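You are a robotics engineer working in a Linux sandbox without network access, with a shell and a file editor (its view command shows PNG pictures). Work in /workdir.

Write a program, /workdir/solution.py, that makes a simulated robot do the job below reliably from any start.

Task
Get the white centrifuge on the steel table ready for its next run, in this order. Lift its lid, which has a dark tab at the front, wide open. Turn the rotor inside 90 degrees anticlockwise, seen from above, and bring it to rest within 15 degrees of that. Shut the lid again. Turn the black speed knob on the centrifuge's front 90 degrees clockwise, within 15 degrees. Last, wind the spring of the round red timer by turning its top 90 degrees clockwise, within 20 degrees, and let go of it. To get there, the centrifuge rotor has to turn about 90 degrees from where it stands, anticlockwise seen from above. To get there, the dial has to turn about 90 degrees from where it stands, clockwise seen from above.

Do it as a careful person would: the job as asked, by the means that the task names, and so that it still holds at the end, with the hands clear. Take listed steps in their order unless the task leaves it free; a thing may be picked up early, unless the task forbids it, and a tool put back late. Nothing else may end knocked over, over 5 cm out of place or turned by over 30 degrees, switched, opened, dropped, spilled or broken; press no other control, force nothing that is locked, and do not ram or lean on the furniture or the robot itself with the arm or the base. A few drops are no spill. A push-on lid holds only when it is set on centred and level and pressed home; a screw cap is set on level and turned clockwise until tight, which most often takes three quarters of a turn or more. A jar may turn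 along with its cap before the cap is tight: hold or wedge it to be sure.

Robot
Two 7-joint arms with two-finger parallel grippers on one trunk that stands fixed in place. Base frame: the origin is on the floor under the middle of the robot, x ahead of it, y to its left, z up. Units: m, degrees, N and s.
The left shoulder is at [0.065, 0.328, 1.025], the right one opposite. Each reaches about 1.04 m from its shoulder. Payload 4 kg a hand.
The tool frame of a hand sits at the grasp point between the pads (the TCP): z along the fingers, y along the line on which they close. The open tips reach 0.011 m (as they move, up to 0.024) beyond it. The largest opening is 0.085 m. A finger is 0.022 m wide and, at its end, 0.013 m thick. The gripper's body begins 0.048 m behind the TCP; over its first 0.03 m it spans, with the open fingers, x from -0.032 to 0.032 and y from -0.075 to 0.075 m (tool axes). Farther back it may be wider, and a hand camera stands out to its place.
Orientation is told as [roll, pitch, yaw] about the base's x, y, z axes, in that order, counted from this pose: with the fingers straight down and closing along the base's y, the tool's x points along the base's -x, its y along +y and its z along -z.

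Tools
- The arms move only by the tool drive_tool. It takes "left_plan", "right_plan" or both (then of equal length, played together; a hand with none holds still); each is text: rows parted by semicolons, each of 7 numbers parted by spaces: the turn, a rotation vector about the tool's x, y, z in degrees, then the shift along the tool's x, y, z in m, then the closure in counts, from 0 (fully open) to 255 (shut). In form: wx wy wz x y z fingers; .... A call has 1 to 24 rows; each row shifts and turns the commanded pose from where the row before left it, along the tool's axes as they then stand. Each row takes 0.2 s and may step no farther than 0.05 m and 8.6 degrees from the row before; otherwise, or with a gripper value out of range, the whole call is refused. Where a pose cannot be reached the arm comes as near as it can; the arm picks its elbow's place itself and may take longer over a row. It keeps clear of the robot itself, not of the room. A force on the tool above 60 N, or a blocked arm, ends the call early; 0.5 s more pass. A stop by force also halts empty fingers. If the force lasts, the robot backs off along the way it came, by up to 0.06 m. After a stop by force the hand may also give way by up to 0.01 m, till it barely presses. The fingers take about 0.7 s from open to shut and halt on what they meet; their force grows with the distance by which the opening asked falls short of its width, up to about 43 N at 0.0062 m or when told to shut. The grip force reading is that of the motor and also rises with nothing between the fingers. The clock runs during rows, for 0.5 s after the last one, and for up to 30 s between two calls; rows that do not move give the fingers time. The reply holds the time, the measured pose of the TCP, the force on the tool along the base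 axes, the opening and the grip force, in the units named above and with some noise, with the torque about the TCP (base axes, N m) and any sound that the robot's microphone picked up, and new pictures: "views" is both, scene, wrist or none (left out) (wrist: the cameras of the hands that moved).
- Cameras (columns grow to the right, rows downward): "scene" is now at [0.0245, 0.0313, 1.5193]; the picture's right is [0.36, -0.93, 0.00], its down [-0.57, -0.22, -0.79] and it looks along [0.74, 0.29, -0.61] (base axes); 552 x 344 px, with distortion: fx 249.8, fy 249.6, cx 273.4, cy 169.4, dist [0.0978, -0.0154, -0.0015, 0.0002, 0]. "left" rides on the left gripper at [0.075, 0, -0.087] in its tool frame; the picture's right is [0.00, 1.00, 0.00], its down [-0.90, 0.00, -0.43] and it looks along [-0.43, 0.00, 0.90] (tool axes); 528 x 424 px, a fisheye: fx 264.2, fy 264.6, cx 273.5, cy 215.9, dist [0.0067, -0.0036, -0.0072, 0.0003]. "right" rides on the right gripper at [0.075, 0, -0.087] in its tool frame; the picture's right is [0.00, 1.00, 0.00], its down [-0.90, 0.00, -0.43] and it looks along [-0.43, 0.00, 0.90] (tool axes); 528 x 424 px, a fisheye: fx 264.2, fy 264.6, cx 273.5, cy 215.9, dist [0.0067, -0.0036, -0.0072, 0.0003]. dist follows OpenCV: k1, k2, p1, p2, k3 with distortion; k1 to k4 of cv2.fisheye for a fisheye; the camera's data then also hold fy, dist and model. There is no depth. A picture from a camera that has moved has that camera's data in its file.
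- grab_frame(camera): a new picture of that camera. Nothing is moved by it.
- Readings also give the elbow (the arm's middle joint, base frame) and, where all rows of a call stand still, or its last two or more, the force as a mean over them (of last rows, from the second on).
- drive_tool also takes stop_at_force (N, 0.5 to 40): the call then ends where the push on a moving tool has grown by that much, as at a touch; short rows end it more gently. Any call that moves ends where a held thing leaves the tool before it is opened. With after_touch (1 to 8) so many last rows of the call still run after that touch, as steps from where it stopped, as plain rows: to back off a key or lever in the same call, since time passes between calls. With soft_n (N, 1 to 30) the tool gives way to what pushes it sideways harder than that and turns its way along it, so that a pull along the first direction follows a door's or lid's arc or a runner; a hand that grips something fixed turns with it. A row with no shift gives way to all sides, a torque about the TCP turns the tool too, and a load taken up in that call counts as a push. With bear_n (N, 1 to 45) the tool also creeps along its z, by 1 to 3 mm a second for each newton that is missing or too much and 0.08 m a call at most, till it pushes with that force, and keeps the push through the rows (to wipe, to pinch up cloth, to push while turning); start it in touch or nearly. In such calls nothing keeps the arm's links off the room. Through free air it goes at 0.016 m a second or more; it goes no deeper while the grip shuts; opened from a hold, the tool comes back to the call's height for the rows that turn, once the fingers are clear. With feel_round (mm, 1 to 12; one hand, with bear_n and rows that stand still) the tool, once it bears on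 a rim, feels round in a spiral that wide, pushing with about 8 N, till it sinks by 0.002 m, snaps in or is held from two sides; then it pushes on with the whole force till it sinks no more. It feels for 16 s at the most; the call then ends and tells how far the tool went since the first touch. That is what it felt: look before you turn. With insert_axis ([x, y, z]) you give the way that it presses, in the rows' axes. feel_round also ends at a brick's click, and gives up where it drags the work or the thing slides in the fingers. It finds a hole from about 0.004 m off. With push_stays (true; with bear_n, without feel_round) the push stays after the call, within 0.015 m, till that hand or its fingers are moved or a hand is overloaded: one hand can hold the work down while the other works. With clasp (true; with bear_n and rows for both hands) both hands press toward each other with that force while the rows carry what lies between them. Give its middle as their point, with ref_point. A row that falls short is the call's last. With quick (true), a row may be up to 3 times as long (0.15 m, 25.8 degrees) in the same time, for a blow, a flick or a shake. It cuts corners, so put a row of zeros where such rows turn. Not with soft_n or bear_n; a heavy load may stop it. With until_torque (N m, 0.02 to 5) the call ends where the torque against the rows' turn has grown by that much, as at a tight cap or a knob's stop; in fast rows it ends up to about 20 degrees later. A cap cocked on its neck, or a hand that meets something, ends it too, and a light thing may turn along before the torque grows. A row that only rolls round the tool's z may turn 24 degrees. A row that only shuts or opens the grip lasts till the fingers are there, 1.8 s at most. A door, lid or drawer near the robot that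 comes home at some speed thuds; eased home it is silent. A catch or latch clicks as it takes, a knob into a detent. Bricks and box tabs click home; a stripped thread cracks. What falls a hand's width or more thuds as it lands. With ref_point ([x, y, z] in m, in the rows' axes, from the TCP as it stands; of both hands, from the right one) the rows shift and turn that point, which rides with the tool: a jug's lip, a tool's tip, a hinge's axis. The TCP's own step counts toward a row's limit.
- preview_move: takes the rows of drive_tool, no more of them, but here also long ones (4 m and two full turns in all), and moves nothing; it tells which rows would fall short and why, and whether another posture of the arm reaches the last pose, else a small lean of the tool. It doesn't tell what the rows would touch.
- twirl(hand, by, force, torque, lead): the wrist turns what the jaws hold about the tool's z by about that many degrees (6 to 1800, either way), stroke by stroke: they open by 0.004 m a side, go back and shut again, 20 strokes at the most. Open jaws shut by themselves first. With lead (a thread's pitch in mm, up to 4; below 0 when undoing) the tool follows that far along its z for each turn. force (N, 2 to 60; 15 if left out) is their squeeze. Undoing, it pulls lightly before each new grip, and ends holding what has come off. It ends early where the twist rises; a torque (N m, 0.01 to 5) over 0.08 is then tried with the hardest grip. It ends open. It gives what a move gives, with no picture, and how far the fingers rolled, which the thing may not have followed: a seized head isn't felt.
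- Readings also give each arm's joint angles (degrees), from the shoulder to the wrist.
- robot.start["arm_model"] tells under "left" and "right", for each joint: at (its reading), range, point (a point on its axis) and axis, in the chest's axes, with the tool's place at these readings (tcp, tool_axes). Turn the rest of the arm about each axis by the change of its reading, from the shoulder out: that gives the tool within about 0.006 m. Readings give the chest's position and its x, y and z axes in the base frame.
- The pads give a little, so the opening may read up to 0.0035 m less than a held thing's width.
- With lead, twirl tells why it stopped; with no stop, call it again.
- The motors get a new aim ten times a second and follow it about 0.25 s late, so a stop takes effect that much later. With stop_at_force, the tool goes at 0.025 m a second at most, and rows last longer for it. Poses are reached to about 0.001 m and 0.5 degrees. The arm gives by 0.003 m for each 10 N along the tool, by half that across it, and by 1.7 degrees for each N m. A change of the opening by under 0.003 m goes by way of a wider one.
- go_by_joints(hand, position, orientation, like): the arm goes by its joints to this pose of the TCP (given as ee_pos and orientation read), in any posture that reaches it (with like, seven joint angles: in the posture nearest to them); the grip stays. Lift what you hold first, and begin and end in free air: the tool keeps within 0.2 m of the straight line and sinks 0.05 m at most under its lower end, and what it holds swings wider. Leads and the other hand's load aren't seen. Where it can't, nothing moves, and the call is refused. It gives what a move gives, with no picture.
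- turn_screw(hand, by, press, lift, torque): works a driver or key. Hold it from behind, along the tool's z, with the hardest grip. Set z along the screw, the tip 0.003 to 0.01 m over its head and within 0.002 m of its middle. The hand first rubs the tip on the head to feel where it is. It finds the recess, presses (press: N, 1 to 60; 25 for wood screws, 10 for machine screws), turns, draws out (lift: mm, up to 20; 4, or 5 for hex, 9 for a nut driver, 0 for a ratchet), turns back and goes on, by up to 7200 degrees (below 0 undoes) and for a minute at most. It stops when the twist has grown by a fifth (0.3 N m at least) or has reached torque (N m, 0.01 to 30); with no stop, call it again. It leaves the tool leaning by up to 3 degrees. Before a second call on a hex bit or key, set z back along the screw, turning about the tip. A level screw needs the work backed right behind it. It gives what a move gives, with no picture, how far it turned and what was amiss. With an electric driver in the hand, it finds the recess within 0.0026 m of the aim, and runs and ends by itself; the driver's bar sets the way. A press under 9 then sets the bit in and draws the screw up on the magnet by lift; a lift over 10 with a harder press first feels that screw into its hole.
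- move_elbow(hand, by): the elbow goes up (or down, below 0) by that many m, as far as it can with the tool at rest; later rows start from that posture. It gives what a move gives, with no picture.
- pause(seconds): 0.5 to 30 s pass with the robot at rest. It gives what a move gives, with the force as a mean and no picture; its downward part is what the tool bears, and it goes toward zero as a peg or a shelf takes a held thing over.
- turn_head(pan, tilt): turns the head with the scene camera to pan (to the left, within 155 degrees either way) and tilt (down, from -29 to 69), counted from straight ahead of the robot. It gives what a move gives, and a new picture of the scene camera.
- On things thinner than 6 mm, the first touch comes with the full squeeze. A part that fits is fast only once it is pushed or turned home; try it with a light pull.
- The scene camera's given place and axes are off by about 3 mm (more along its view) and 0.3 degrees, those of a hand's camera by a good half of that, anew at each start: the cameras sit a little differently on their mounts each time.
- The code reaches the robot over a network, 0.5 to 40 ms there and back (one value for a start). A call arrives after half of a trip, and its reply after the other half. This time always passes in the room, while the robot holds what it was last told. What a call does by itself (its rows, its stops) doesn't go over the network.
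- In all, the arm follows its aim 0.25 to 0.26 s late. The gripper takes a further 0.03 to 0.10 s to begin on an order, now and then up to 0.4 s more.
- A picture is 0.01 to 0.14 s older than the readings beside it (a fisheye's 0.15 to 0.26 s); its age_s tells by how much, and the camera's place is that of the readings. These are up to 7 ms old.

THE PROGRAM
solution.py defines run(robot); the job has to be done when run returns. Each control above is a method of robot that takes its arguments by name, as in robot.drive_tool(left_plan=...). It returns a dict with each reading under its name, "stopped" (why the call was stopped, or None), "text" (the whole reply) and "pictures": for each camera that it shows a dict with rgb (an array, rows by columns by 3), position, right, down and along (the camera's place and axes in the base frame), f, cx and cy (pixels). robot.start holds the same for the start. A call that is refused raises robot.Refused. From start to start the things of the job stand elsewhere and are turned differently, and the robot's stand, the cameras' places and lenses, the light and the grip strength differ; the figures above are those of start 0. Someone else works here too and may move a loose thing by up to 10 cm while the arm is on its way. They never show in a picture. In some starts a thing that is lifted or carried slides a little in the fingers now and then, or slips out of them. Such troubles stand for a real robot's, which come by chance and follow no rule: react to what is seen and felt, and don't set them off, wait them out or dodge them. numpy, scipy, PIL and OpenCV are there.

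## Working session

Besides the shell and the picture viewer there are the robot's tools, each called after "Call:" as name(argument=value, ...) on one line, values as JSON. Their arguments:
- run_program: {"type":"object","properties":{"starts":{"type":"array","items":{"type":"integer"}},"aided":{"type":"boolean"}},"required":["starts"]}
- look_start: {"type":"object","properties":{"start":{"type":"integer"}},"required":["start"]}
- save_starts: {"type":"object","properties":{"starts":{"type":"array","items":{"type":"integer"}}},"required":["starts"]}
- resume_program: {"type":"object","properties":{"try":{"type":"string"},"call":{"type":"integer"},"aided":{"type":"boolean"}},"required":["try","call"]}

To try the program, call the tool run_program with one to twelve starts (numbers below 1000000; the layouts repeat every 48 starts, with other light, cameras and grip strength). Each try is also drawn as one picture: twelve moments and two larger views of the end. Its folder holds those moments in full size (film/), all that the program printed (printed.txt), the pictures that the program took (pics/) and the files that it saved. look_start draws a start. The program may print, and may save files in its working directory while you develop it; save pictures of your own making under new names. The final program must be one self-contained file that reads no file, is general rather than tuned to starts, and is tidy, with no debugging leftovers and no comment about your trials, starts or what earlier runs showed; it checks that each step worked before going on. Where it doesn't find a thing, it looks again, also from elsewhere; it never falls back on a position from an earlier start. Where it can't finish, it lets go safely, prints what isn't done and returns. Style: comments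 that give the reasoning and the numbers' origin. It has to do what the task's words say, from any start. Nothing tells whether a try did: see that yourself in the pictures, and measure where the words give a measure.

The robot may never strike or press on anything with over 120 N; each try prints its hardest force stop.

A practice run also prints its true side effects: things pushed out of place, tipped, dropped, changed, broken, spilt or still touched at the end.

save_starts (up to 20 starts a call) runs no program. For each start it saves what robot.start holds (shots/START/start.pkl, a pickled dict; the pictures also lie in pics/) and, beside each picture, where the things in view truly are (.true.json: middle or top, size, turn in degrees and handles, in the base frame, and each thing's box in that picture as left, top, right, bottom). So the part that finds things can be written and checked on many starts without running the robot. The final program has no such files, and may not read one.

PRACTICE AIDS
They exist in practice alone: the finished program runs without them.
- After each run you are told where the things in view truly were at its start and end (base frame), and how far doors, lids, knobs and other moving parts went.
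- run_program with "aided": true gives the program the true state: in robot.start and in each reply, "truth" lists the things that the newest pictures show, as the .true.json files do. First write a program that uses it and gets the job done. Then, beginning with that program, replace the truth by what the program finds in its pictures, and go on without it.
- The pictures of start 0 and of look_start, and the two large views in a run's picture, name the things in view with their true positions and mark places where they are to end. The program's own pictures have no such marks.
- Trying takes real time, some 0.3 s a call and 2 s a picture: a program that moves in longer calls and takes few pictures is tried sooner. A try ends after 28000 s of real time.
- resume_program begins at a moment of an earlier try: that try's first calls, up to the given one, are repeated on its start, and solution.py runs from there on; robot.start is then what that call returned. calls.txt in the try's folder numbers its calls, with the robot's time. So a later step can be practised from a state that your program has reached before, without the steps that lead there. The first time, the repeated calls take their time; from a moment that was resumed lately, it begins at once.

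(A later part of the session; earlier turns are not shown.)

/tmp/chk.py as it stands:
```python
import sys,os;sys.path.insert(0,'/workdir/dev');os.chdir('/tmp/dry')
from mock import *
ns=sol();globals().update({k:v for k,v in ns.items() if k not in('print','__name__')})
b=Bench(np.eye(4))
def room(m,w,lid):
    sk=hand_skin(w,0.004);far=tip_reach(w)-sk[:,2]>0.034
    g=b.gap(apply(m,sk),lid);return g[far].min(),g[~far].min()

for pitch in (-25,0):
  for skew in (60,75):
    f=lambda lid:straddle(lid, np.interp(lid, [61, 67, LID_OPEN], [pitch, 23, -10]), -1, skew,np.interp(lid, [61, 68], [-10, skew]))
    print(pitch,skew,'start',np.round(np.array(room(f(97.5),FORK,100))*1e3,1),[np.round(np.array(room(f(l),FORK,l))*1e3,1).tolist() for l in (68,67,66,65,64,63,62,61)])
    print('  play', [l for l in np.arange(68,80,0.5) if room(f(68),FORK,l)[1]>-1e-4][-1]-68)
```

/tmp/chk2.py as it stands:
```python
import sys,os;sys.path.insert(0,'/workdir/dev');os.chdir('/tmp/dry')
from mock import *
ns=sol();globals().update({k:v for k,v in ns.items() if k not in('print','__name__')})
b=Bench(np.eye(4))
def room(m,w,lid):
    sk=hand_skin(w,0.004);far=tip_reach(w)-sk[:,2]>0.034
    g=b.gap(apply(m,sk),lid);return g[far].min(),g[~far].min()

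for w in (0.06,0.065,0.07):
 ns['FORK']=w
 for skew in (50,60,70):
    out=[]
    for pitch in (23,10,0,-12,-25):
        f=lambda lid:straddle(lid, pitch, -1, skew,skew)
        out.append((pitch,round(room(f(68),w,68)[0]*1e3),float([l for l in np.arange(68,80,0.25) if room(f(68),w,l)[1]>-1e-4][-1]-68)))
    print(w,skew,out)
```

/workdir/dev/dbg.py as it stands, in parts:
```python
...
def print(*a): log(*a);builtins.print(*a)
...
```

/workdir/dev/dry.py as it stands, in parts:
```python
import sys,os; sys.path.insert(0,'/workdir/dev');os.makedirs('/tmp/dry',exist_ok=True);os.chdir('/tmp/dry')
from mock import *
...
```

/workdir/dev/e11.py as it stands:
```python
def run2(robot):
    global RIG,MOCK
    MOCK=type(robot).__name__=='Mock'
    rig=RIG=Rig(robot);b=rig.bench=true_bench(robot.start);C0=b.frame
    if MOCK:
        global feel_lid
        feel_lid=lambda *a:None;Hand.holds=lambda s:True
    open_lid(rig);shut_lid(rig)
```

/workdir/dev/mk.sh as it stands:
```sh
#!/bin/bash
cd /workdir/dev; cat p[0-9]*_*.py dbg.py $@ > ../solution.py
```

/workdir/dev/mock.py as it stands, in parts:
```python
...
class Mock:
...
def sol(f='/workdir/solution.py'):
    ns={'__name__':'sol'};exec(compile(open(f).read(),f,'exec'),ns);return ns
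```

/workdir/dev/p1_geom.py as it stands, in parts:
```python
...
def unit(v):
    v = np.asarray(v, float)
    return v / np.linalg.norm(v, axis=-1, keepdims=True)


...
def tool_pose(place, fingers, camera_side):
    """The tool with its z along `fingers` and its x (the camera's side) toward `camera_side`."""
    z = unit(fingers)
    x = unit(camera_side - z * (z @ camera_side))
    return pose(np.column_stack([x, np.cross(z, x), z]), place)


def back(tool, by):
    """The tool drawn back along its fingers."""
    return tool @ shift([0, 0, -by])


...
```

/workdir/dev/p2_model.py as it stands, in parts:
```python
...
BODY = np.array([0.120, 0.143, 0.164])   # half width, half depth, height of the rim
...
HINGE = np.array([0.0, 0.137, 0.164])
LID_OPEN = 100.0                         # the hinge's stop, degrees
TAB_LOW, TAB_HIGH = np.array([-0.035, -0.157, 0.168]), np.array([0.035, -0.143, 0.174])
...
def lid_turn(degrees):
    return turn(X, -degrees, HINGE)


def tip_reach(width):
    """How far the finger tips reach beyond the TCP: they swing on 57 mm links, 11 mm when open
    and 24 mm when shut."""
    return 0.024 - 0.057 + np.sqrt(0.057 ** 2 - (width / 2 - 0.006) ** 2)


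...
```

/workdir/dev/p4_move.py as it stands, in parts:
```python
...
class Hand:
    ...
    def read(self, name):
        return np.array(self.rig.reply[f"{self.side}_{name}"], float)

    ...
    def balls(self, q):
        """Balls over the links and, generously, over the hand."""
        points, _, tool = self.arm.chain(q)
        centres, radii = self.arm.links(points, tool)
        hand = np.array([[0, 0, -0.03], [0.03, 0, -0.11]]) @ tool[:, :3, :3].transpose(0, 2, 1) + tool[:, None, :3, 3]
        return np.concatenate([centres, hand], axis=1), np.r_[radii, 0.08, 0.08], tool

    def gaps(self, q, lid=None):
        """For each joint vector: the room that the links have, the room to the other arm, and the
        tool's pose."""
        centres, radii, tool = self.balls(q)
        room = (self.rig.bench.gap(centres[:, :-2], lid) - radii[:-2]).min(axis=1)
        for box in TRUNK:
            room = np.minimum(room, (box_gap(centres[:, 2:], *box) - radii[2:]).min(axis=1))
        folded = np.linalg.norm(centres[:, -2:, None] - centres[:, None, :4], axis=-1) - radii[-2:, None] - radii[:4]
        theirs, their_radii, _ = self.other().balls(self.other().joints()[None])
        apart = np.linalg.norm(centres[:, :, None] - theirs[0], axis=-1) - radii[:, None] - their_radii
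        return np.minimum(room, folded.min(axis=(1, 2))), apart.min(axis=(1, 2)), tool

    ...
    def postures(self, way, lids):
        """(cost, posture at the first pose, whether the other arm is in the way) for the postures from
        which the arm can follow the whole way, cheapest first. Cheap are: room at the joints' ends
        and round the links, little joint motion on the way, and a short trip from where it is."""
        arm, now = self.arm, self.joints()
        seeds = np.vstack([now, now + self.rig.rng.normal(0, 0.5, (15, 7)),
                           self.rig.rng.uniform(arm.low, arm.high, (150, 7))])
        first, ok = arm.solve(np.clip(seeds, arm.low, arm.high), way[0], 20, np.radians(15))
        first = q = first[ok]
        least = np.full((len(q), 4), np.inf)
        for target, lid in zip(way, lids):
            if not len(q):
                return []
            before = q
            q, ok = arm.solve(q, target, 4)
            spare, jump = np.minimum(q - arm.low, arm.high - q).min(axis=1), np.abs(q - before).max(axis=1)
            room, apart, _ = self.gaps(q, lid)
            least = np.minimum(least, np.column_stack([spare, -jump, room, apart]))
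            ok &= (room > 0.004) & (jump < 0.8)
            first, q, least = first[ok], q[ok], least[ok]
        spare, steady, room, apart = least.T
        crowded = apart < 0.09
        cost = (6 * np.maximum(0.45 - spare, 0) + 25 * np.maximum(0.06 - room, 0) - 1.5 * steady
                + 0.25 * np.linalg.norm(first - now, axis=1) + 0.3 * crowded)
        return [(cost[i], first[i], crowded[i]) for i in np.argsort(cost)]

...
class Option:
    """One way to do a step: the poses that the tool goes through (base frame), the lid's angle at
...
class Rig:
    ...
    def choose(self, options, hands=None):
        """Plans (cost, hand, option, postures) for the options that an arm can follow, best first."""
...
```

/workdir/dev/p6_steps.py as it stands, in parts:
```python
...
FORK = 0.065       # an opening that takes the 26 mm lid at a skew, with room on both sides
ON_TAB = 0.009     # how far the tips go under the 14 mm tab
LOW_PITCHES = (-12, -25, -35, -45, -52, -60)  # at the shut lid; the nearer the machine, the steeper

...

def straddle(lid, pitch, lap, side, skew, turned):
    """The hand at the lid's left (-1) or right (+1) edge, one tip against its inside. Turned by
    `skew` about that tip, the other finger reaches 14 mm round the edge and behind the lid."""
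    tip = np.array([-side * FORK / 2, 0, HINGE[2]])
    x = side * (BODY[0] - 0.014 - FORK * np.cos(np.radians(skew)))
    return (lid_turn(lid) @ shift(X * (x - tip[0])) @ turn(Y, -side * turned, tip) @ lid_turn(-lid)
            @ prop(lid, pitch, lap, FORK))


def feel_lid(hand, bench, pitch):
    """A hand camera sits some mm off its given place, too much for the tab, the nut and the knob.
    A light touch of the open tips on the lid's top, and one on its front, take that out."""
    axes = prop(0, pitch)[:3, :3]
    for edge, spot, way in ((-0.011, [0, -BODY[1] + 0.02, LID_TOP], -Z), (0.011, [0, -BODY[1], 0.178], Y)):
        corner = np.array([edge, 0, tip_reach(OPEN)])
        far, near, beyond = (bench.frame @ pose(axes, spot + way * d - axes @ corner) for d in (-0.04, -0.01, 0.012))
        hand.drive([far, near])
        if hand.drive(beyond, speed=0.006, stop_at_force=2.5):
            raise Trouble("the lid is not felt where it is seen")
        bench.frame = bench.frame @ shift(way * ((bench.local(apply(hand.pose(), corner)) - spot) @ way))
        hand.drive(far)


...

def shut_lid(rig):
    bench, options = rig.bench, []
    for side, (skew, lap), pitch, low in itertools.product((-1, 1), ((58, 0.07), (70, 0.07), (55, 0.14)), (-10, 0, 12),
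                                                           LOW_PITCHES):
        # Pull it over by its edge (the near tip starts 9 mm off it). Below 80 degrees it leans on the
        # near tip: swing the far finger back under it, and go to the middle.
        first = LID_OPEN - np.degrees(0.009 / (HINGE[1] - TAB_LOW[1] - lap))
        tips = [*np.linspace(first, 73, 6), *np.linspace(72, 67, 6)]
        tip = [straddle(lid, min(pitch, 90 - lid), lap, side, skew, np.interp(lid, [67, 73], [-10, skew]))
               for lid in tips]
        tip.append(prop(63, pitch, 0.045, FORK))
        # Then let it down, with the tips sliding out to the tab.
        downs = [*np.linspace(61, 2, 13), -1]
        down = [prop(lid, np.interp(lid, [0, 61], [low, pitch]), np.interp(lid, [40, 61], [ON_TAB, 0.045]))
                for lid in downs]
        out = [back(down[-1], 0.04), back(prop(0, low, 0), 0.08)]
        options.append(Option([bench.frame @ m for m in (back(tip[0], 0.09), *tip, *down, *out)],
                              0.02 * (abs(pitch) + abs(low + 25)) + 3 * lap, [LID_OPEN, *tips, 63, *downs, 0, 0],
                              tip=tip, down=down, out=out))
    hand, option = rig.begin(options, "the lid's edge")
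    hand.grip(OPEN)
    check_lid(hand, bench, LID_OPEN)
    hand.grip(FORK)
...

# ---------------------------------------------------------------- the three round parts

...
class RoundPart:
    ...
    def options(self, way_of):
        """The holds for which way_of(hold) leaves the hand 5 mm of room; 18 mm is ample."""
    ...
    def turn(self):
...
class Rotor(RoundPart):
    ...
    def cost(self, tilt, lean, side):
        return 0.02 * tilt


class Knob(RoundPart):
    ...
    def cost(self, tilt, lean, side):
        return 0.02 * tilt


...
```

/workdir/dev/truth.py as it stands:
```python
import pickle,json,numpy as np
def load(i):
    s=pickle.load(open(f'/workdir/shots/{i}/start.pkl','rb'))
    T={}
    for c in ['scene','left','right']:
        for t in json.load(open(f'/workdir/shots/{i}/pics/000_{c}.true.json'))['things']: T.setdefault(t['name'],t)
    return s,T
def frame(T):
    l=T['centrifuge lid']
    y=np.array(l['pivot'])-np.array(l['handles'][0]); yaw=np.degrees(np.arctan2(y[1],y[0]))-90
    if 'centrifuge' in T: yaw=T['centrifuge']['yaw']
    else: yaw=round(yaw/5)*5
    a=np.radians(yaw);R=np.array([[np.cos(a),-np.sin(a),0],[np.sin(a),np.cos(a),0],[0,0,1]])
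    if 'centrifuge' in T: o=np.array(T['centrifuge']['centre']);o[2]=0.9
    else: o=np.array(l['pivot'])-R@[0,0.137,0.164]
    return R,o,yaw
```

```bash
cd /workdir/dev; python3 - <<'E'
s=open('p4_move.py').read()
s=s.replace('''        centres, radii, tool = self.balls(q)
        room = (''','''        centres, radii, tool = self.balls(q)
        room = (''')
s=s.replace('''        theirs, their_radii, _ =''','''        # go_by_joints takes no posture whose elbow hangs under the line from shoulder to wrist.
        elbow, line = centres[:, 4] - self.arm.shoulder, unit(centres[:, 9] - self.arm.shoulder)
        raised = (unit(np.cross(line, elbow)) * unit(np.cross(line, Z))).sum(axis=1)
        room = np.minimum(room, np.maximum(0.2 * (raised - 0.12), 0.003))
        theirs, their_radii, _ =''')
s=s.replace("ok &= (room > 0.004) & (jump < 0.8)","ok &= (room > 0.004) & (jump < 0.7)")
s=s.replace("25 * np.maximum(0.06 - room, 0) - 1.5 * steady","25 * np.maximum(0.06 - room, 0) + 6 * steady ** 2")
s=s.replace("        return [(cost[i], first[i], crowded[i])","        self.dbg=[(spare[i],-steady[i],room[i]) for i in np.argsort(cost)]\n        return [(cost[i], first[i], crowded[i])")
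open('p4_move.py','w').write(s)
E
./mk.sh stub.py e11.py; cat > /tmp/dbg3.py <<'E'
import sys,os;sys.path.insert(0,'/workdir/dev');os.chdir('/tmp/dry')
from mock import *
ns=sol()
def begin(rig,options,what,hands=None):
    if 'edge' not in what: return B(rig,options,what,hands)
    import itertools
    keys=list(itertools.product((-1, 1), ((58, 0.07), (70, 0.07), (55, 0.14)), (-10, 0, 12), ns['LOW_PITCHES']))
    P=rig.choose(options);print(sys.argv[1],len(P))
    for c,h,o,p in P[:3]:
        h.postures(o.way,o.lids);print('  ',keys[options.index(o)],h.side,round(c,2),np.round(h.dbg[0],3),np.degrees(p[0][1]).round())
    raise ns['Trouble']('')
B=ns['Rig'].begin;ns['Rig'].begin=begin
ns['run'](Mock(int(sys.argv[1]),ns))
E
for i in 0 1 4 5 6 7 8 9 10 17 18 19 20 22 25 29 30 32; do python3 /tmp/dbg3.py $i | grep -v TROUBLE | head -3; done
```

```text
0 24
   (-1, (58, 0.07), -10, -25) left 2.28 [0.418 0.393 0.072] [ 27.   5.  59. 111.  73. -49. -71.]
   (-1, (58, 0.07), -10, -35) left 2.61 [0.31  0.395 0.079] [ 21.   4.  52. 111.  73. -48. -70.]
1 24
   (-1, (58, 0.07), -10, -25) left 2.24 [0.49  0.353 0.03 ] [ 25.   8.  50. 108.  67. -43. -69.]
   (-1, (58, 0.07), 0, -25) left 2.25 [0.566 0.334 0.03 ] [ 47.  23.  88. 111.  60. -63. -76.]
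4 15
   (-1, (58, 0.07), -10, -60) right 4.33 [0.319 0.273 0.036] [ 53.  51.  38.  39.  55.  90. -77.]
   (-1, (58, 0.07), -10, -52) right 4.89 [0.201 0.278 0.043] [ 54.  51.  40.  39.  54.  89. -77.]
5 14
   (-1, (55, 0.14), -10, -12) left 4.46 [0.308 0.276 0.037] [  66.   28.   93.  121. -132.   54.  111.]
   (-1, (55, 0.14), -10, -25) left 5.22 [0.226 0.281 0.034] [ 66.  27.  92. 121.  48. -53. -68.]
6 21
   (-1, (70, 0.07), 0, -25) left 2.77 [0.383 0.345 0.025] [ 85. -51.  73. 112. -25.   2.  66.]
   (-1, (58, 0.07), 0, -25) left 2.87 [0.41  0.257 0.019] [ 84. -40.  67. 120. -35. -17.  64.]
7 18
   (-1, (55, 0.14), -10, -60) right 3.45 [0.438 0.449 0.041] [-120.  -65.  -93.   56.    8.   61.  -67.]
   (-1, (55, 0.14), -10, -52) right 3.76 [0.336 0.316 0.024] [-120.  -64.  -95.   56.   10.   61.  -68.]
8 24
   (-1, (58, 0.07), -10, -25) left 1.72 [0.538 0.354 0.068] [  5.  13.  35. 100.  70. -46. -73.]
   (-1, (55, 0.14), -10, -25) left 1.79 [0.574 0.281 0.052] [ 35.  26.  74. 112.  55. -62. -69.]
9 12
   (-1, (55, 0.14), -10, -60) right 3.35 [0.572 0.335 0.044] [-130.  -64. -106.   41.   17.   68.  -71.]
   (-1, (55, 0.14), 0, -52) right 3.61 [0.434 0.388 0.033] [-128.  -65. -105.   45.   20.   64.  -74.]
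10 14
   (-1, (58, 0.07), 0, -45) left 3.01 [0.453 0.361 0.04 ] [-51.  60. -86.  63. -14.  47.  66.]
   (1, (58, 0.07), -10, -35) right 3.08 [0.479 0.33  0.039] [-30.  42. -59.  71. 129. -34. -97.]
17 15
   (-1, (55, 0.14), 0, -45) left 3.15 [0.423 0.476 0.084] [-22.  44.   6.  65.  87. -82. -78.]
   (1, (58, 0.07), -10, -25) right 3.23 [0.662 0.311 0.039] [ -9.  41. -28.  59. 111. -44. -95.]
18 20
   (-1, (70, 0.07), 0, -25) left 3.92 [0.377 0.42  0.01 ] [ 94. -49.  77. 110. -18.  -3.  58.]
   (-1, (70, 0.07), 0, -12) left 3.98 [0.408 0.417 0.01 ] [ 94. -49.  77. 110. -18.  -3.  57.]
19 12
   (-1, (58, 0.07), 0, -25) left 4.8 [0.16  0.338 0.04 ] [   9.  -47.   60.  122.  140.   -7. -106.]
   (-1, (58, 0.07), 0, -45) left 4.9 [0.194 0.327 0.014] [   9.  -47.   60.  122.  140.   -7. -106.]
20 23
   (-1, (58, 0.07), 0, -25) left 2.79 [0.369 0.303 0.035] [ 78. -44.  72. 115. -24.  -6.  58.]
   (-1, (70, 0.07), 0, -25) left 2.91 [0.353 0.351 0.034] [ 82. -54.  77. 105. -22.  14.  67.]
22 18
   (-1, (58, 0.07), -10, -35) left 2.73 [0.556 0.511 0.05 ] [-41.  46. -65.  69. -42.  43.  79.]
   (1, (58, 0.07), -10, -35) right 2.84 [0.41  0.359 0.037] [-40.  44. -60.  69. 132. -45. -98.]
25 12
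   (-1, (58, 0.07), -10, -60) right 3.38 [0.352 0.431 0.079] [  50.   44.   28.   51. -115.  -86.   96.]
   (-1, (58, 0.07), -10, -52) right 3.92 [0.239 0.368 0.079] [  51.   44.   31.   51. -117.  -85.   96.]
29 10
   (-1, (55, 0.14), -10, -35) left 2.52 [0.457 0.39  0.077] [ -38.   58.  -58.   51.  144.  -52. -100.]
   (-1, (55, 0.14), 0, -35) left 2.85 [0.422 0.464 0.084] [-20.  48.  -4.  56.  92. -72. -82.]
30 10
   (-1, (55, 0.14), -10, -60) left 3.02 [0.436 0.454 0.049] [-59.  63. -70.  48. -24.  71.  77.]
   (-1, (55, 0.14), -10, -52) left 3.52 [0.315 0.326 0.055] [-59.  63. -72.  48. -22.  71.  76.]
32 19
   (-1, (58, 0.07), 0, -35) left 3.62 [0.221 0.298 0.046] [  63.  -49.   68.  115.  154.   -8. -115.]
   (-1, (58, 0.07), 0, -25) left 3.7 [0.223 0.287 0.044] [ 63. -49.  68. 115. -24.   8.  63.]
```

```bash
cat > /workdir/dev/cover.py <<'E'
import sys,os;sys.path.insert(0,'/workdir/dev');os.chdir('/tmp/dry')
from mock import *
ns=sol();m=Mock(0,ns)
class Stop(Exception): pass
def begin(rig,options,what,hands=None):
    P=rig.choose(options);raise Stop('%4.1f%s'%(P[0][0],P[0][1].side[0]) if P else '  -- ')
ns['Rig'].begin=begin
def test(head,x,y,steps):
    rig=ns['Rig'](m);base=ns['shift']([x,y,-0.9])@ns['turn']([0,0,1],head);out=[]
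    for st in steps:
        b=rig.bench=ns['Bench'](np.linalg.inv(base))
        try:
            if st=='open': ns['open_lid'](rig)
            if st=='shut': b.lid=100;ns['shut_lid'](rig)
            if st=='rotor': b.lid=100;ns['Rotor'](rig).turn()
            if st=='knob': ns['Knob'](rig).turn()
        except Stop as e: out.append(str(e))
    return ''.join(out)
steps=sys.argv[2].split(',')
for head,xs in [(45,(-.5,-.4,-.3,-.2,-.1)),(0,(-.55,-.45,-.35)),(90,(-.45,-.35,-.2,-.1,0,.1,.2,.3,.4)),(135,(.2,.3,.4,.5))]:
    if str(head) not in sys.argv[1].split(','): continue
    print('heading',head,xs)
    for y in (-.55,-.6,-.65,-.7): print(y,' |'.join(test(head,x,y,steps) for x in xs),flush=True)
E
cd /workdir/dev; export OMP_NUM_THREADS=1; (python3 cover.py 45,0,135 open,shut > /tmp/c1.txt &  python3 cover.py 90 open,shut > /tmp/c2.txt; wait); cat /tmp/c1.txt /tmp/c2.txt
```

```text
heading 45 (-0.5, -0.4, -0.3, -0.2, -0.1)
-0.55  1.5r  --  | 1.7r 3.9l | 1.6r 2.9l | 2.4r 4.5l | 2.1r  -- 
-0.6  2.4r  --  | 1.7l 2.8l | 1.7r 2.8l | 2.1l 3.5l | 2.1l 3.6l
-0.65   --   --  | 1.8l 2.5l | 1.5l 2.7l | 1.6l 2.1l | 1.8l 2.8l
-0.7   --  5.7l | 1.8l 2.5l | 1.3l 3.3l | 1.3l 1.7l | 1.7l 2.3l
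heading 0 (-0.55, -0.45, -0.35)
-0.55  1.3l 3.3l | 1.5l 6.2l | 2.8l  -- 
-0.6  1.2l 2.2l | 1.3l 5.0l | 2.0l  -- 
-0.65  1.2l 1.9l | 1.3l 3.6l | 1.8l 4.6l
-0.7  1.2l 1.9l | 1.2l 2.3l | 1.8l 2.7l
heading 135 (0.2, 0.3, 0.4, 0.5)
-0.55  2.3l 5.3r | 1.6l 3.8r | 1.6l 4.7r | 1.4l  -- 
-0.6  2.0r 4.3r | 1.8l 3.3r | 1.7r 3.3r | 2.3l  -- 
-0.65  1.5r 2.9r | 1.5r 3.1r | 1.8r 2.9r |  --   -- 
-0.7  1.3r 2.1r | 1.3r 3.5r | 1.8r 2.9r |  --  6.9r
heading 90 (-0.45, -0.35, -0.2, -0.1, 0, 0.1, 0.2, 0.3, 0.4)
-0.55  2.1r 3.7r | 2.5r 4.7r | 2.0r 3.3l | 2.2r 4.0r | 2.1r 2.8l | 2.3l 3.2l | 2.1l 3.3r | 2.5l 3.7l | 2.4l 4.6l
-0.6  1.6r 3.2r | 1.9r 4.6r | 1.8r 2.5l | 1.7r 2.8l | 1.7l 2.4l | 1.7l 2.9l | 1.8l 2.8r | 2.0l 2.9l | 1.8l 4.7l
-0.65  1.6r 3.3r | 1.7r 4.2r | 1.7r 2.4l | 1.6r 2.3l | 1.2l 2.1l | 1.6l 2.8r | 1.7l 3.4l | 1.7l 3.1l | 1.6l  -- 
-0.7  1.5r 3.6r | 1.5r  --  | 1.6r 2.8l | 1.5r 2.7l | 1.4l 2.3l | 1.5l 2.6l | 1.6l 3.0l | 1.6l  --  | 1.5l  -- 
```

```bash
cd /workdir/dev; cp p6_steps.py /tmp/p6_straddle.py; python3 - <<'E'
s=open('p6_steps.py').read()
i=s.index('def straddle');j=s.index('def feel_lid')
s=s[:i]+'''def fork(lid, side, camera, top, bottom, hook):
    """The tool (centrifuge's frame) with the lid loose between its fingers, the near tip bearing it.
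    The hand comes from the left (side -1) or the right, at the (slew, pitch) `top` while the lid is up
    and `bottom` when it is down, and rolls with the lid. Up, the far finger reaches 14 mm round the
    side edge, `hook` from the corner. Lower down, the near tip goes by the corner to the tab."""
    slew, pitch = (np.interp(lid, [25, 73], ends) for ends in zip(bottom, top))
    fingers = (lid_turn(-lid) @ turn(Z, side * slew) @ turn(X, pitch))[:3, 1]
    ahead, slant = unit(fingers * [1, 1, 0]), np.arcsin(fingers[2])
    edge = np.array([side * (BODY[0] - 0.014), hook - BODY[1], HINGE[2]]) + FORK * np.sin(slant) * ahead
    corner = [side * (BODY[0] - 0.022), 0.022 - BODY[1], HINGE[2]]
    # Under the tab, its edge lies on the pad if the fingers slant down; else it lies on their tip.
    y = TAB_LOW[1] + ON_TAB - 0.011 * abs(ahead[0])
    tab = [0, y, TAB_LOW[2] + np.tan(min(slant, 0)) * ON_TAB / max(ahead[1], 0.3)]
    behind_tab = [side * 0.02, y + 0.018, HINGE[2] + np.tan(min(slant, 0)) * 0.013 / max(ahead[1], 0.3)]
    tip = [np.interp(lid, [28, 38, 56, 73], v) for v in zip(tab, behind_tab, corner, edge)]
    across = np.cross(ahead, Z)
    place = tip + np.cross(across, fingers) * FORK / 2 - tip_reach(FORK) * fingers
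    return lid_turn(lid) @ tool_pose(place, fingers, camera * side * across)


'''+s[j:]
i=s.index('def shut_lid');j=s.index('# ---------------------------------------------------------------- the three')
s=s[:i]+'''def shut_lid(rig):
    bench, options = rig.bench, []
    tops = itertools.product((50, 62, 75), (-12, 3))
    bottoms = [(0, -12), (0, -30), (0, -45), (0, -58), (20, -12), (20, -30), (20, -45), (40, -10), (40, -25)]
    for side, camera, top, bottom, hook in itertools.product((-1, 1), (-1, 1), tops, bottoms, (0.03, 0.13)):
        first = LID_OPEN - np.degrees(0.009 / (HINGE[1] + BODY[1] - hook))  # the near tip 9 mm off the lid
        lids = [first, 90, 81, 73, 67, 62, 56, 50, 44, 38, 33, 28, 21, 14, 8, 3, -1.5]
        arc = [fork(lid, side, camera, top, bottom, hook) for lid in lids]
        poses = [back(arc[0], 0.09), *arc, back(arc[-1], 0.09)]
        options.append(Option([bench.frame @ m for m in poses], 0.01 * abs(bottom[1] + 20) + 2 * hook,
                              [LID_OPEN, *lids[:-1], 0, 0], arc=arc,key=(side, camera, top, bottom, hook),ls=lids))
    hand, option = rig.begin(options, "the lid's edge")


'''+s[j:]
open('p6_steps.py','w').write(s)
E
./mk.sh stub.py e11.py; python3 - <<'E'
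c=open('/tmp/chk.py').read()
i=c.index('\nfor pitch in (-25,0)')
c=c[:i]+'''
lids=[97.9, 90, 81, 73, 67, 62, 56, 50, 44, 38, 33, 28, 21, 14, 8, 3, 0]
for camera in (-1,1):
 for top in ((50,-12),(50,3),(62,-12),(75,3)):
  for bottom in ((0,-12),(0,-58),(20,-45),(40,-10),(40,-25)):
   if camera==1 or top==(62,-12):
    r=np.array([room(fork(l,-1,camera,top,bottom,0.03),FORK,l) for l in lids])
    print(camera,top,bottom,(r[:,0]*1e3).round().astype(int).tolist(),(r[:,1].min()*1e3).round(1),np.round(np.array(room(fork(97.9,-1,camera,top,bottom,0.03),FORK,100))*1e3))
'''
open('/tmp/chk2.py','w').write(c)
E
python3 /tmp/chk2.py
```

```text
-1 (62, -12) (0, -12) [9, 9, 8, 9, 10, 16, 17, 17, 18, 19, 19, 26, 25, 25, 25, 25, 24] -2.0 [14.  9.]
-1 (62, -12) (0, -58) [9, 9, 8, 9, 10, 13, 10, 10, 15, 7, 14, 22, 20, 18, 16, 14, 13] -2.0 [14.  9.]
-1 (62, -12) (20, -45) [9, 9, 8, 9, 11, 12, 10, 8, 11, 8, 14, 22, 21, 20, 18, 17, 16] -0.5 [14.  9.]
-1 (62, -12) (40, -10) [9, 9, 8, 9, 12, 13, 13, 6, 8, 12, 13, 16, 16, 16, 16, 15, 15] -2.0 [14.  9.]
-1 (62, -12) (40, -25) [9, 9, 8, 9, 12, 12, 11, 6, 7, 11, 10, 17, 17, 16, 15, 14, 13] -2.0 [14.  9.]
1 (50, -12) (0, -12) [7, 5, 3, 2, 8, 16, 19, 19, 20, 19, 20, 26, 25, 25, 25, 25, 24] -2.0 [10.  1.]
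1 (50, -12) (0, -58) [7, 5, 3, 2, 7, 14, 12, 12, 13, 7, 14, 22, 20, 18, 16, 14, 13] -2.0 [10.  1.]
1 (50, -12) (20, -45) [7, 5, 3, 2, 8, 15, 12, 10, 13, 8, 14, 22, 21, 20, 18, 17, 16] -0.5 [10.  1.]
1 (50, -12) (40, -10) [7, 5, 3, 2, 9, 16, 15, 9, 13, 13, 14, 16, 16, 16, 16, 15, 15] -2.0 [10.  1.]
1 (50, -12) (40, -25) [7, 5, 3, 2, 9, 15, 13, 10, 9, 12, 11, 17, 17, 16, 15, 14, 13] -2.0 [10.  1.]
1 (50, 3) (0, -12) [6, 8, 8, 6, 12, 19, 23, 22, 21, 21, 20, 26, 25, 25, 25, 25, 24] -2.0 [10.  2.]
1 (50, 3) (0, -58) [6, 8, 8, 6, 10, 16, 17, 14, 15, 7, 15, 22, 20, 18, 16, 14, 13] -2.0 [10.  2.]
1 (50, 3) (20, -45) [6, 8, 8, 6, 11, 16, 17, 13, 13, 9, 14, 23, 21, 20, 18, 17, 16] -0.7 [10.  2.]
1 (50, 3) (40, -10) [6, 8, 8, 6, 13, 18, 19, 10, 11, 15, 14, 16, 16, 16, 16, 15, 15] -2.0 [10.  2.]
1 (50, 3) (40, -25) [6, 8, 8, 6, 12, 18, 17, 9, 11, 12, 11, 17, 17, 16, 15, 14, 13] -2.0 [10.  2.]
1 (62, -12) (0, -12) [9, 9, 8, 9, 10, 16, 17, 17, 18, 19, 19, 26, 25, 25, 25, 25, 24] -2.0 [14.  9.]
1 (62, -12) (0, -58) [9, 9, 8, 9, 10, 13, 10, 10, 15, 7, 14, 22, 20, 18, 16, 14, 13] -2.0 [14.  9.]
1 (62, -12) (20, -45) [9, 9, 8, 9, 11, 12, 10, 8, 11, 8, 14, 22, 21, 20, 18, 17, 16] -0.5 [14.  9.]
1 (62, -12) (40, -10) [9, 9, 8, 9, 12, 13, 13, 6, 8, 12, 13, 16, 16, 16, 16, 15, 15] -2.0 [14.  9.]
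1 (62, -12) (40, -25) [9, 9, 8, 9, 12, 12, 11, 6, 7, 11, 10, 17, 17, 16, 15, 14, 13] -2.0 [14.  9.]
1 (75, 3) (0, -12) [9, 9, 9, 9, 13, 16, 18, 13, 19, 20, 20, 26, 25, 25, 25, 25, 24] -2.0 [17.  9.]
1 (75, 3) (0, -58) [9, 9, 9, 9, 12, 13, 12, 9, 14, 7, 15, 22, 20, 18, 16, 14, 13] -2.0 [17.  9.]
1 (75, 3) (20, -45) [9, 9, 9, 9, 11, 12, 11, 8, 9, 9, 13, 22, 21, 20, 18, 17, 16] -0.5 [17.  9.]
1 (75, 3) (40, -10) [9, 9, 9, 9, 11, 12, 13, 5, 2, 12, 14, 15, 16, 16, 16, 15, 15] -2.0 [17.  9.]
1 (75, 3) (40, -25) [9, 9, 9, 9, 10, 11, 11, 4, 4, 9, 10, 16, 17, 16, 15, 14, 13] -2.0 [17.  9.]
```

```bash
cd /workdir/dev; ls -la; wc -l p*.py; cat p1_geom.py p2_model.py
```

```text
total 160
drwxr-xr-x 2 agent agent  4096 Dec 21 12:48 .
drwxr-xr-x 7 agent agent  4096 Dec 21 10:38 ..
-rw-r--r-- 1 agent agent  1293 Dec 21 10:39 cam.py
-rw-r--r-- 1 agent agent  1110 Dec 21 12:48 cover.py
-rw-r--r-- 1 agent agent  2938 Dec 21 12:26 dbg.py
-rw-r--r-- 1 agent agent   186 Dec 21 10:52 dry.py
-rw-r--r-- 1 agent agent  1032 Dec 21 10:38 e1.py
-rw-r--r-- 1 agent agent  1839 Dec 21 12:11 e10.py
-rw-r--r-- 1 agent agent   271 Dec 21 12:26 e11.py
-rw-r--r-- 1 agent agent  1954 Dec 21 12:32 e12.py
-rw-r--r-- 1 agent agent   769 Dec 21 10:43 e2.py
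-rw-r--r-- 1 agent agent  1469 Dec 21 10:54 e3.py
-rw-r--r-- 1 agent agent  1545 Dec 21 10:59 e4.py
-rw-r--r-- 1 agent agent  3619 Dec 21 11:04 e5.py
-rw-r--r-- 1 agent agent  1216 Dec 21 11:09 e6.py
-rw-r--r-- 1 agent agent  1783 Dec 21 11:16 e7.py
-rw-r--r-- 1 agent agent   480 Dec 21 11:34 e8.py
-rw-r--r-- 1 agent agent  1105 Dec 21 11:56 e9.py
-rw-r--r-- 1 agent agent  4024 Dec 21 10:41 lib0.py
-rwxr-xr-x 1 agent agent   274 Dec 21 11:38 log.sh
-rwxr-xr-x 1 agent agent    73 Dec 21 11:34 mk.sh
-rw-r--r-- 1 agent agent  1936 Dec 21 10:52 mock.py
-rw-r--r-- 1 agent agent   659 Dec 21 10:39 mont.py
-rw-r--r-- 1 agent agent  4571 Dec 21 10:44 old_room.py
-rw-r--r-- 1 agent agent  1958 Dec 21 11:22 p1_geom.py
-rw-r--r-- 1 agent agent  5963 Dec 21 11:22 p2_model.py
-rw-r--r-- 1 agent agent  3218 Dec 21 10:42 p3_arm.py
-rw-r--r-- 1 agent agent 13054 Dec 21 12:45 p4_move.py
-rw-r--r-- 1 agent agent 14292 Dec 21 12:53 p6_steps.py
-rw-r--r-- 1 agent agent  1526 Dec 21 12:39 stub.py
-rw-r--r-- 1 agent agent  1617 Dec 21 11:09 t5.py
-rw-r--r-- 1 agent agent   738 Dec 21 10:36 truth.py
   69 p1_geom.py
  117 p2_model.py
   57 p3_arm.py
  264 p4_move.py
  287 p6_steps.py
  794 total
import functools
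import itertools

import cv2
import numpy as np
from scipy import ndimage, optimize
from scipy.spatial.transform import Rotation

X, Y, Z = np.eye(3)


class Trouble(Exception):
    """A step that cannot be carried on as planned."""


# ---------------------------------------------------------------- geometry

TOOL_DOWN = np.diag([-1.0, 1.0, -1.0])  # the tool's axes at orientation [0, 0, 0]


def unit(v):
    v = np.asarray(v, float)
    return v / np.linalg.norm(v, axis=-1, keepdims=True)


def pose(axes=np.eye(3), place=(0, 0, 0)):
    m = np.eye(4)
    m[:3, :3], m[:3, 3] = axes, place
    return m


def shift(by):
    return pose(place=by)


def turn(axis, degrees, through=(0, 0, 0)):
    """The turn about an axis through a point, as a 4 x 4 matrix."""
    r = Rotation.from_rotvec(unit(axis) * np.radians(degrees)).as_matrix()
    return pose(r, np.asarray(through) - r @ np.asarray(through, float))


def apply(m, points):
    return np.asarray(points, float) @ m[:3, :3].T + m[:3, 3]


def tool_pose(place, fingers, camera_side):
    """The tool with its z along `fingers` and its x (the camera's side) toward `camera_side`."""
    z = unit(fingers)
    x = unit(camera_side - z * (z @ camera_side))
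    return pose(np.column_stack([x, np.cross(z, x), z]), place)


def back(tool, by):
    """The tool drawn back along its fingers."""
    return tool @ shift([0, 0, -by])


def steps(a, b, metres, degrees):
    """Poses on the straight way from a (left out) to b, no farther apart than given."""
    w = Rotation.from_matrix(a[:3, :3].T @ b[:3, :3]).as_rotvec()
    d = b[:3, 3] - a[:3, 3]
    n = max(1, int(np.ceil(max(np.linalg.norm(d) / metres, np.degrees(np.linalg.norm(w)) / degrees) - 1e-6)))
    return [pose(a[:3, :3] @ Rotation.from_rotvec(w * k / n).as_matrix(), a[:3, 3] + d * k / n)
            for k in range(1, n + 1)]


def wrap(angle, period=360.0):
    return (angle + period / 2) % period - period / 2


# ---------------------------------------------------------------- sizes
# The centrifuge's frame: origin on the table under its middle, x to the right of someone who
# faces it, y toward its back, z up. The sizes are those of the machine and of the timer, measured
# in close hand-camera pictures.

BODY = np.array([0.120, 0.143, 0.164])   # half width, half depth, height of the rim
LID_TOP = 0.190
HINGE = np.array([0.0, 0.137, 0.164])
LID_OPEN = 100.0                         # the hinge's stop, degrees
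TAB_LOW, TAB_HIGH = np.array([-0.035, -0.157, 0.168]), np.array([0.035, -0.143, 0.174])
KNOB = np.array([0.030, -0.158, 0.032])  # the middle of the knob's face
KNOB_RADIUS = 0.0115
WELL = np.array([0.083, 0.105])         # half width and half depth of the rotor's well
ROTOR_TOP, NUT_TOP, NUT_RADIUS = 0.120, 0.132, 0.012
TIMER_RADIUS, TIMER_TOP = 0.033, 0.062

# Room to keep out of, as boxes in that frame: the table, the wall behind it, and the part of the
# bench that the balance (case, then keypad) and the glassware beyond it take up.
KEEP_OUT = [([-0.25, -0.30, -0.90], [1.60, 0.35, 0.00]), ([-3.00, 0.31, -0.90], [3.00, 1.00, 2.00]),
            ([0.435, -0.06, 0.00], [0.68, 0.21, 0.32]), ([0.44, -0.16, 0.00], [0.665, -0.06, 0.085]),
            ([0.73, -0.25, 0.00], [1.60, 0.31, 0.20])]

# The robot's own fixed parts in the base frame: cross beam, mast, head, the arms' feet.
TRUNK = [([-0.10, -0.47, 0.00], [0.17, 0.47, 0.75]), ([-0.10, -0.04, 0.00], [-0.02, 0.04, 1.50]),
         ([-0.12, -0.10, 1.47], [0.06, 0.10, 1.63]),
         ([0.01, 0.28, 0.00], [0.11, 0.38, 1.08]), ([0.01, -0.38, 0.00], [0.11, -0.28, 1.08])]

OPEN = 0.085


def lid_turn(degrees):
    return turn(X, -degrees, HINGE)


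def tip_reach(width):
    """How far the finger tips reach beyond the TCP: they swing on 57 mm links, 11 mm when open
    and 24 mm when shut."""
    return 0.024 - 0.057 + np.sqrt(0.057 ** 2 - (width / 2 - 0.006) ** 2)


def box_skin(low, high, spacing):
    grid = [np.linspace(a, b, int(np.ceil((b - a) / spacing)) + 1) for a, b in zip(low, high)]
    points = np.stack(np.meshgrid(*grid), axis=-1).reshape(-1, 3)
    return points[(np.isclose(points, low) | np.isclose(points, high)).any(axis=1)]


def finger_boxes(width):
    """Both fingers in the tool frame, each as its end piece and the link behind it."""
    tip, half = tip_reach(width), width / 2
    one = np.array([[[-0.011, half, tip - 0.038], [0.011, half + 0.013, tip]],
                    [[-0.016, half, tip - 0.060], [0.016, min(half + 0.038, 0.075), tip - 0.036]]])
    return [*one, *np.sort(one * [1, -1, 1], axis=1)]


@functools.lru_cache(None)
def hand_skin(width, spacing):
    """Points on the hand in the tool frame, from its data sheet and from pictures of it."""
    rest = [([-0.016, -0.075, -0.097], [0.016, 0.075, -0.034]),   # knuckles: wide at any opening
            ([-0.032, -0.043, -0.105], [0.032, 0.043, -0.048]),   # palm
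            ([-0.055, -0.020, -0.123], [-0.030, 0.020, -0.086]),  # cable box
            ([0.055, -0.022, -0.125], [0.098, 0.022, -0.085]),    # camera
            ([0.030, -0.048, -0.176], [0.085, 0.048, -0.137])]    # housing behind the camera
    collar = [(0.039 * np.cos(a), 0.039 * np.sin(a), z) for a in np.arange(0, 2 * np.pi, spacing / 0.039)
              for z in (-0.105, -0.125, -0.145)]
    return np.vstack([collar] + [box_skin(*box, spacing) for box in finger_boxes(width) + rest])


def box_gap(points, low, high):
    """Distance from a box; below zero inside it."""
    d = np.abs(points - np.add(low, high) / 2) - np.subtract(high, low) / 2
    a, b, c = d[..., 0], d[..., 1], d[..., 2]
    outside = np.sqrt(np.maximum(a, 0) ** 2 + np.maximum(b, 0) ** 2 + np.maximum(c, 0) ** 2)
    return outside + np.minimum(np.maximum(np.maximum(a, b), c), 0)


class Bench:
    """What is known of the bench: the centrifuge's frame, its lid's angle and the timer's place."""

    def __init__(self, frame):
        self.frame = frame
        self.lid = 0.0
        self.timer = None  # base frame

    def local(self, points):
        return apply(np.linalg.inv(self.frame), points)

    def gap(self, points, lid=None, without=()):
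        """Distance of base-frame points from everything but the parts named in `without`."""
        p = self.local(points)
        gaps = [box_gap(p, *box) for box in KEEP_OUT]
        if "body" not in without:
            well = box_gap(p, [*-WELL, ROTOR_TOP], [*WELL, 1.0])
            gaps.append(np.maximum(box_gap(p, BODY * [-1, -1, 0], BODY), -well))
        if "nut" not in without:
            gaps.append(box_gap(p, [-NUT_RADIUS, -NUT_RADIUS, 0], [NUT_RADIUS, NUT_RADIUS, NUT_TOP]))
        if "knob" not in without:
            gaps.append(box_gap(p, KNOB - [KNOB_RADIUS, 0, KNOB_RADIUS], KNOB + [KNOB_RADIUS, 0.02, KNOB_RADIUS]))
        on_lid = apply(lid_turn(-(self.lid if lid is None else lid)), p)
        if "lid" not in without:
            gaps.append(box_gap(on_lid, BODY * [-1, -1, 1], [BODY[0], BODY[1], LID_TOP]))
        if "tab" not in without:
            gaps.append(box_gap(on_lid, TAB_LOW, TAB_HIGH))
        if self.timer is not None and "timer" not in without:
            d = p - self.local(self.timer)
            out, up = np.hypot(d[..., 0], d[..., 1]) - TIMER_RADIUS, p[..., 2] - TIMER_TOP
            gaps.append(np.hypot(np.maximum(out, 0), np.maximum(up, 0)) + np.minimum(np.maximum(out, up), 0))
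        return np.min(gaps, axis=0)


    def hand_room(self, poses, width, lid=None, without=()):
        """The least gap of the hand at these poses. The finger tips are meant to come close to
        things, so they are let off by up to 15 mm."""
        skin, poses = hand_skin(width, 0.014), np.array(poses)
        let_off = np.interp(tip_reach(width) - skin[:, 2], [0.015, 0.045], [0.015, 0.0])
        return (self.gap(skin @ poses[:, :3, :3].transpose(0, 2, 1) + poses[:, None, :3, 3], lid, without)
                + let_off).min()
```

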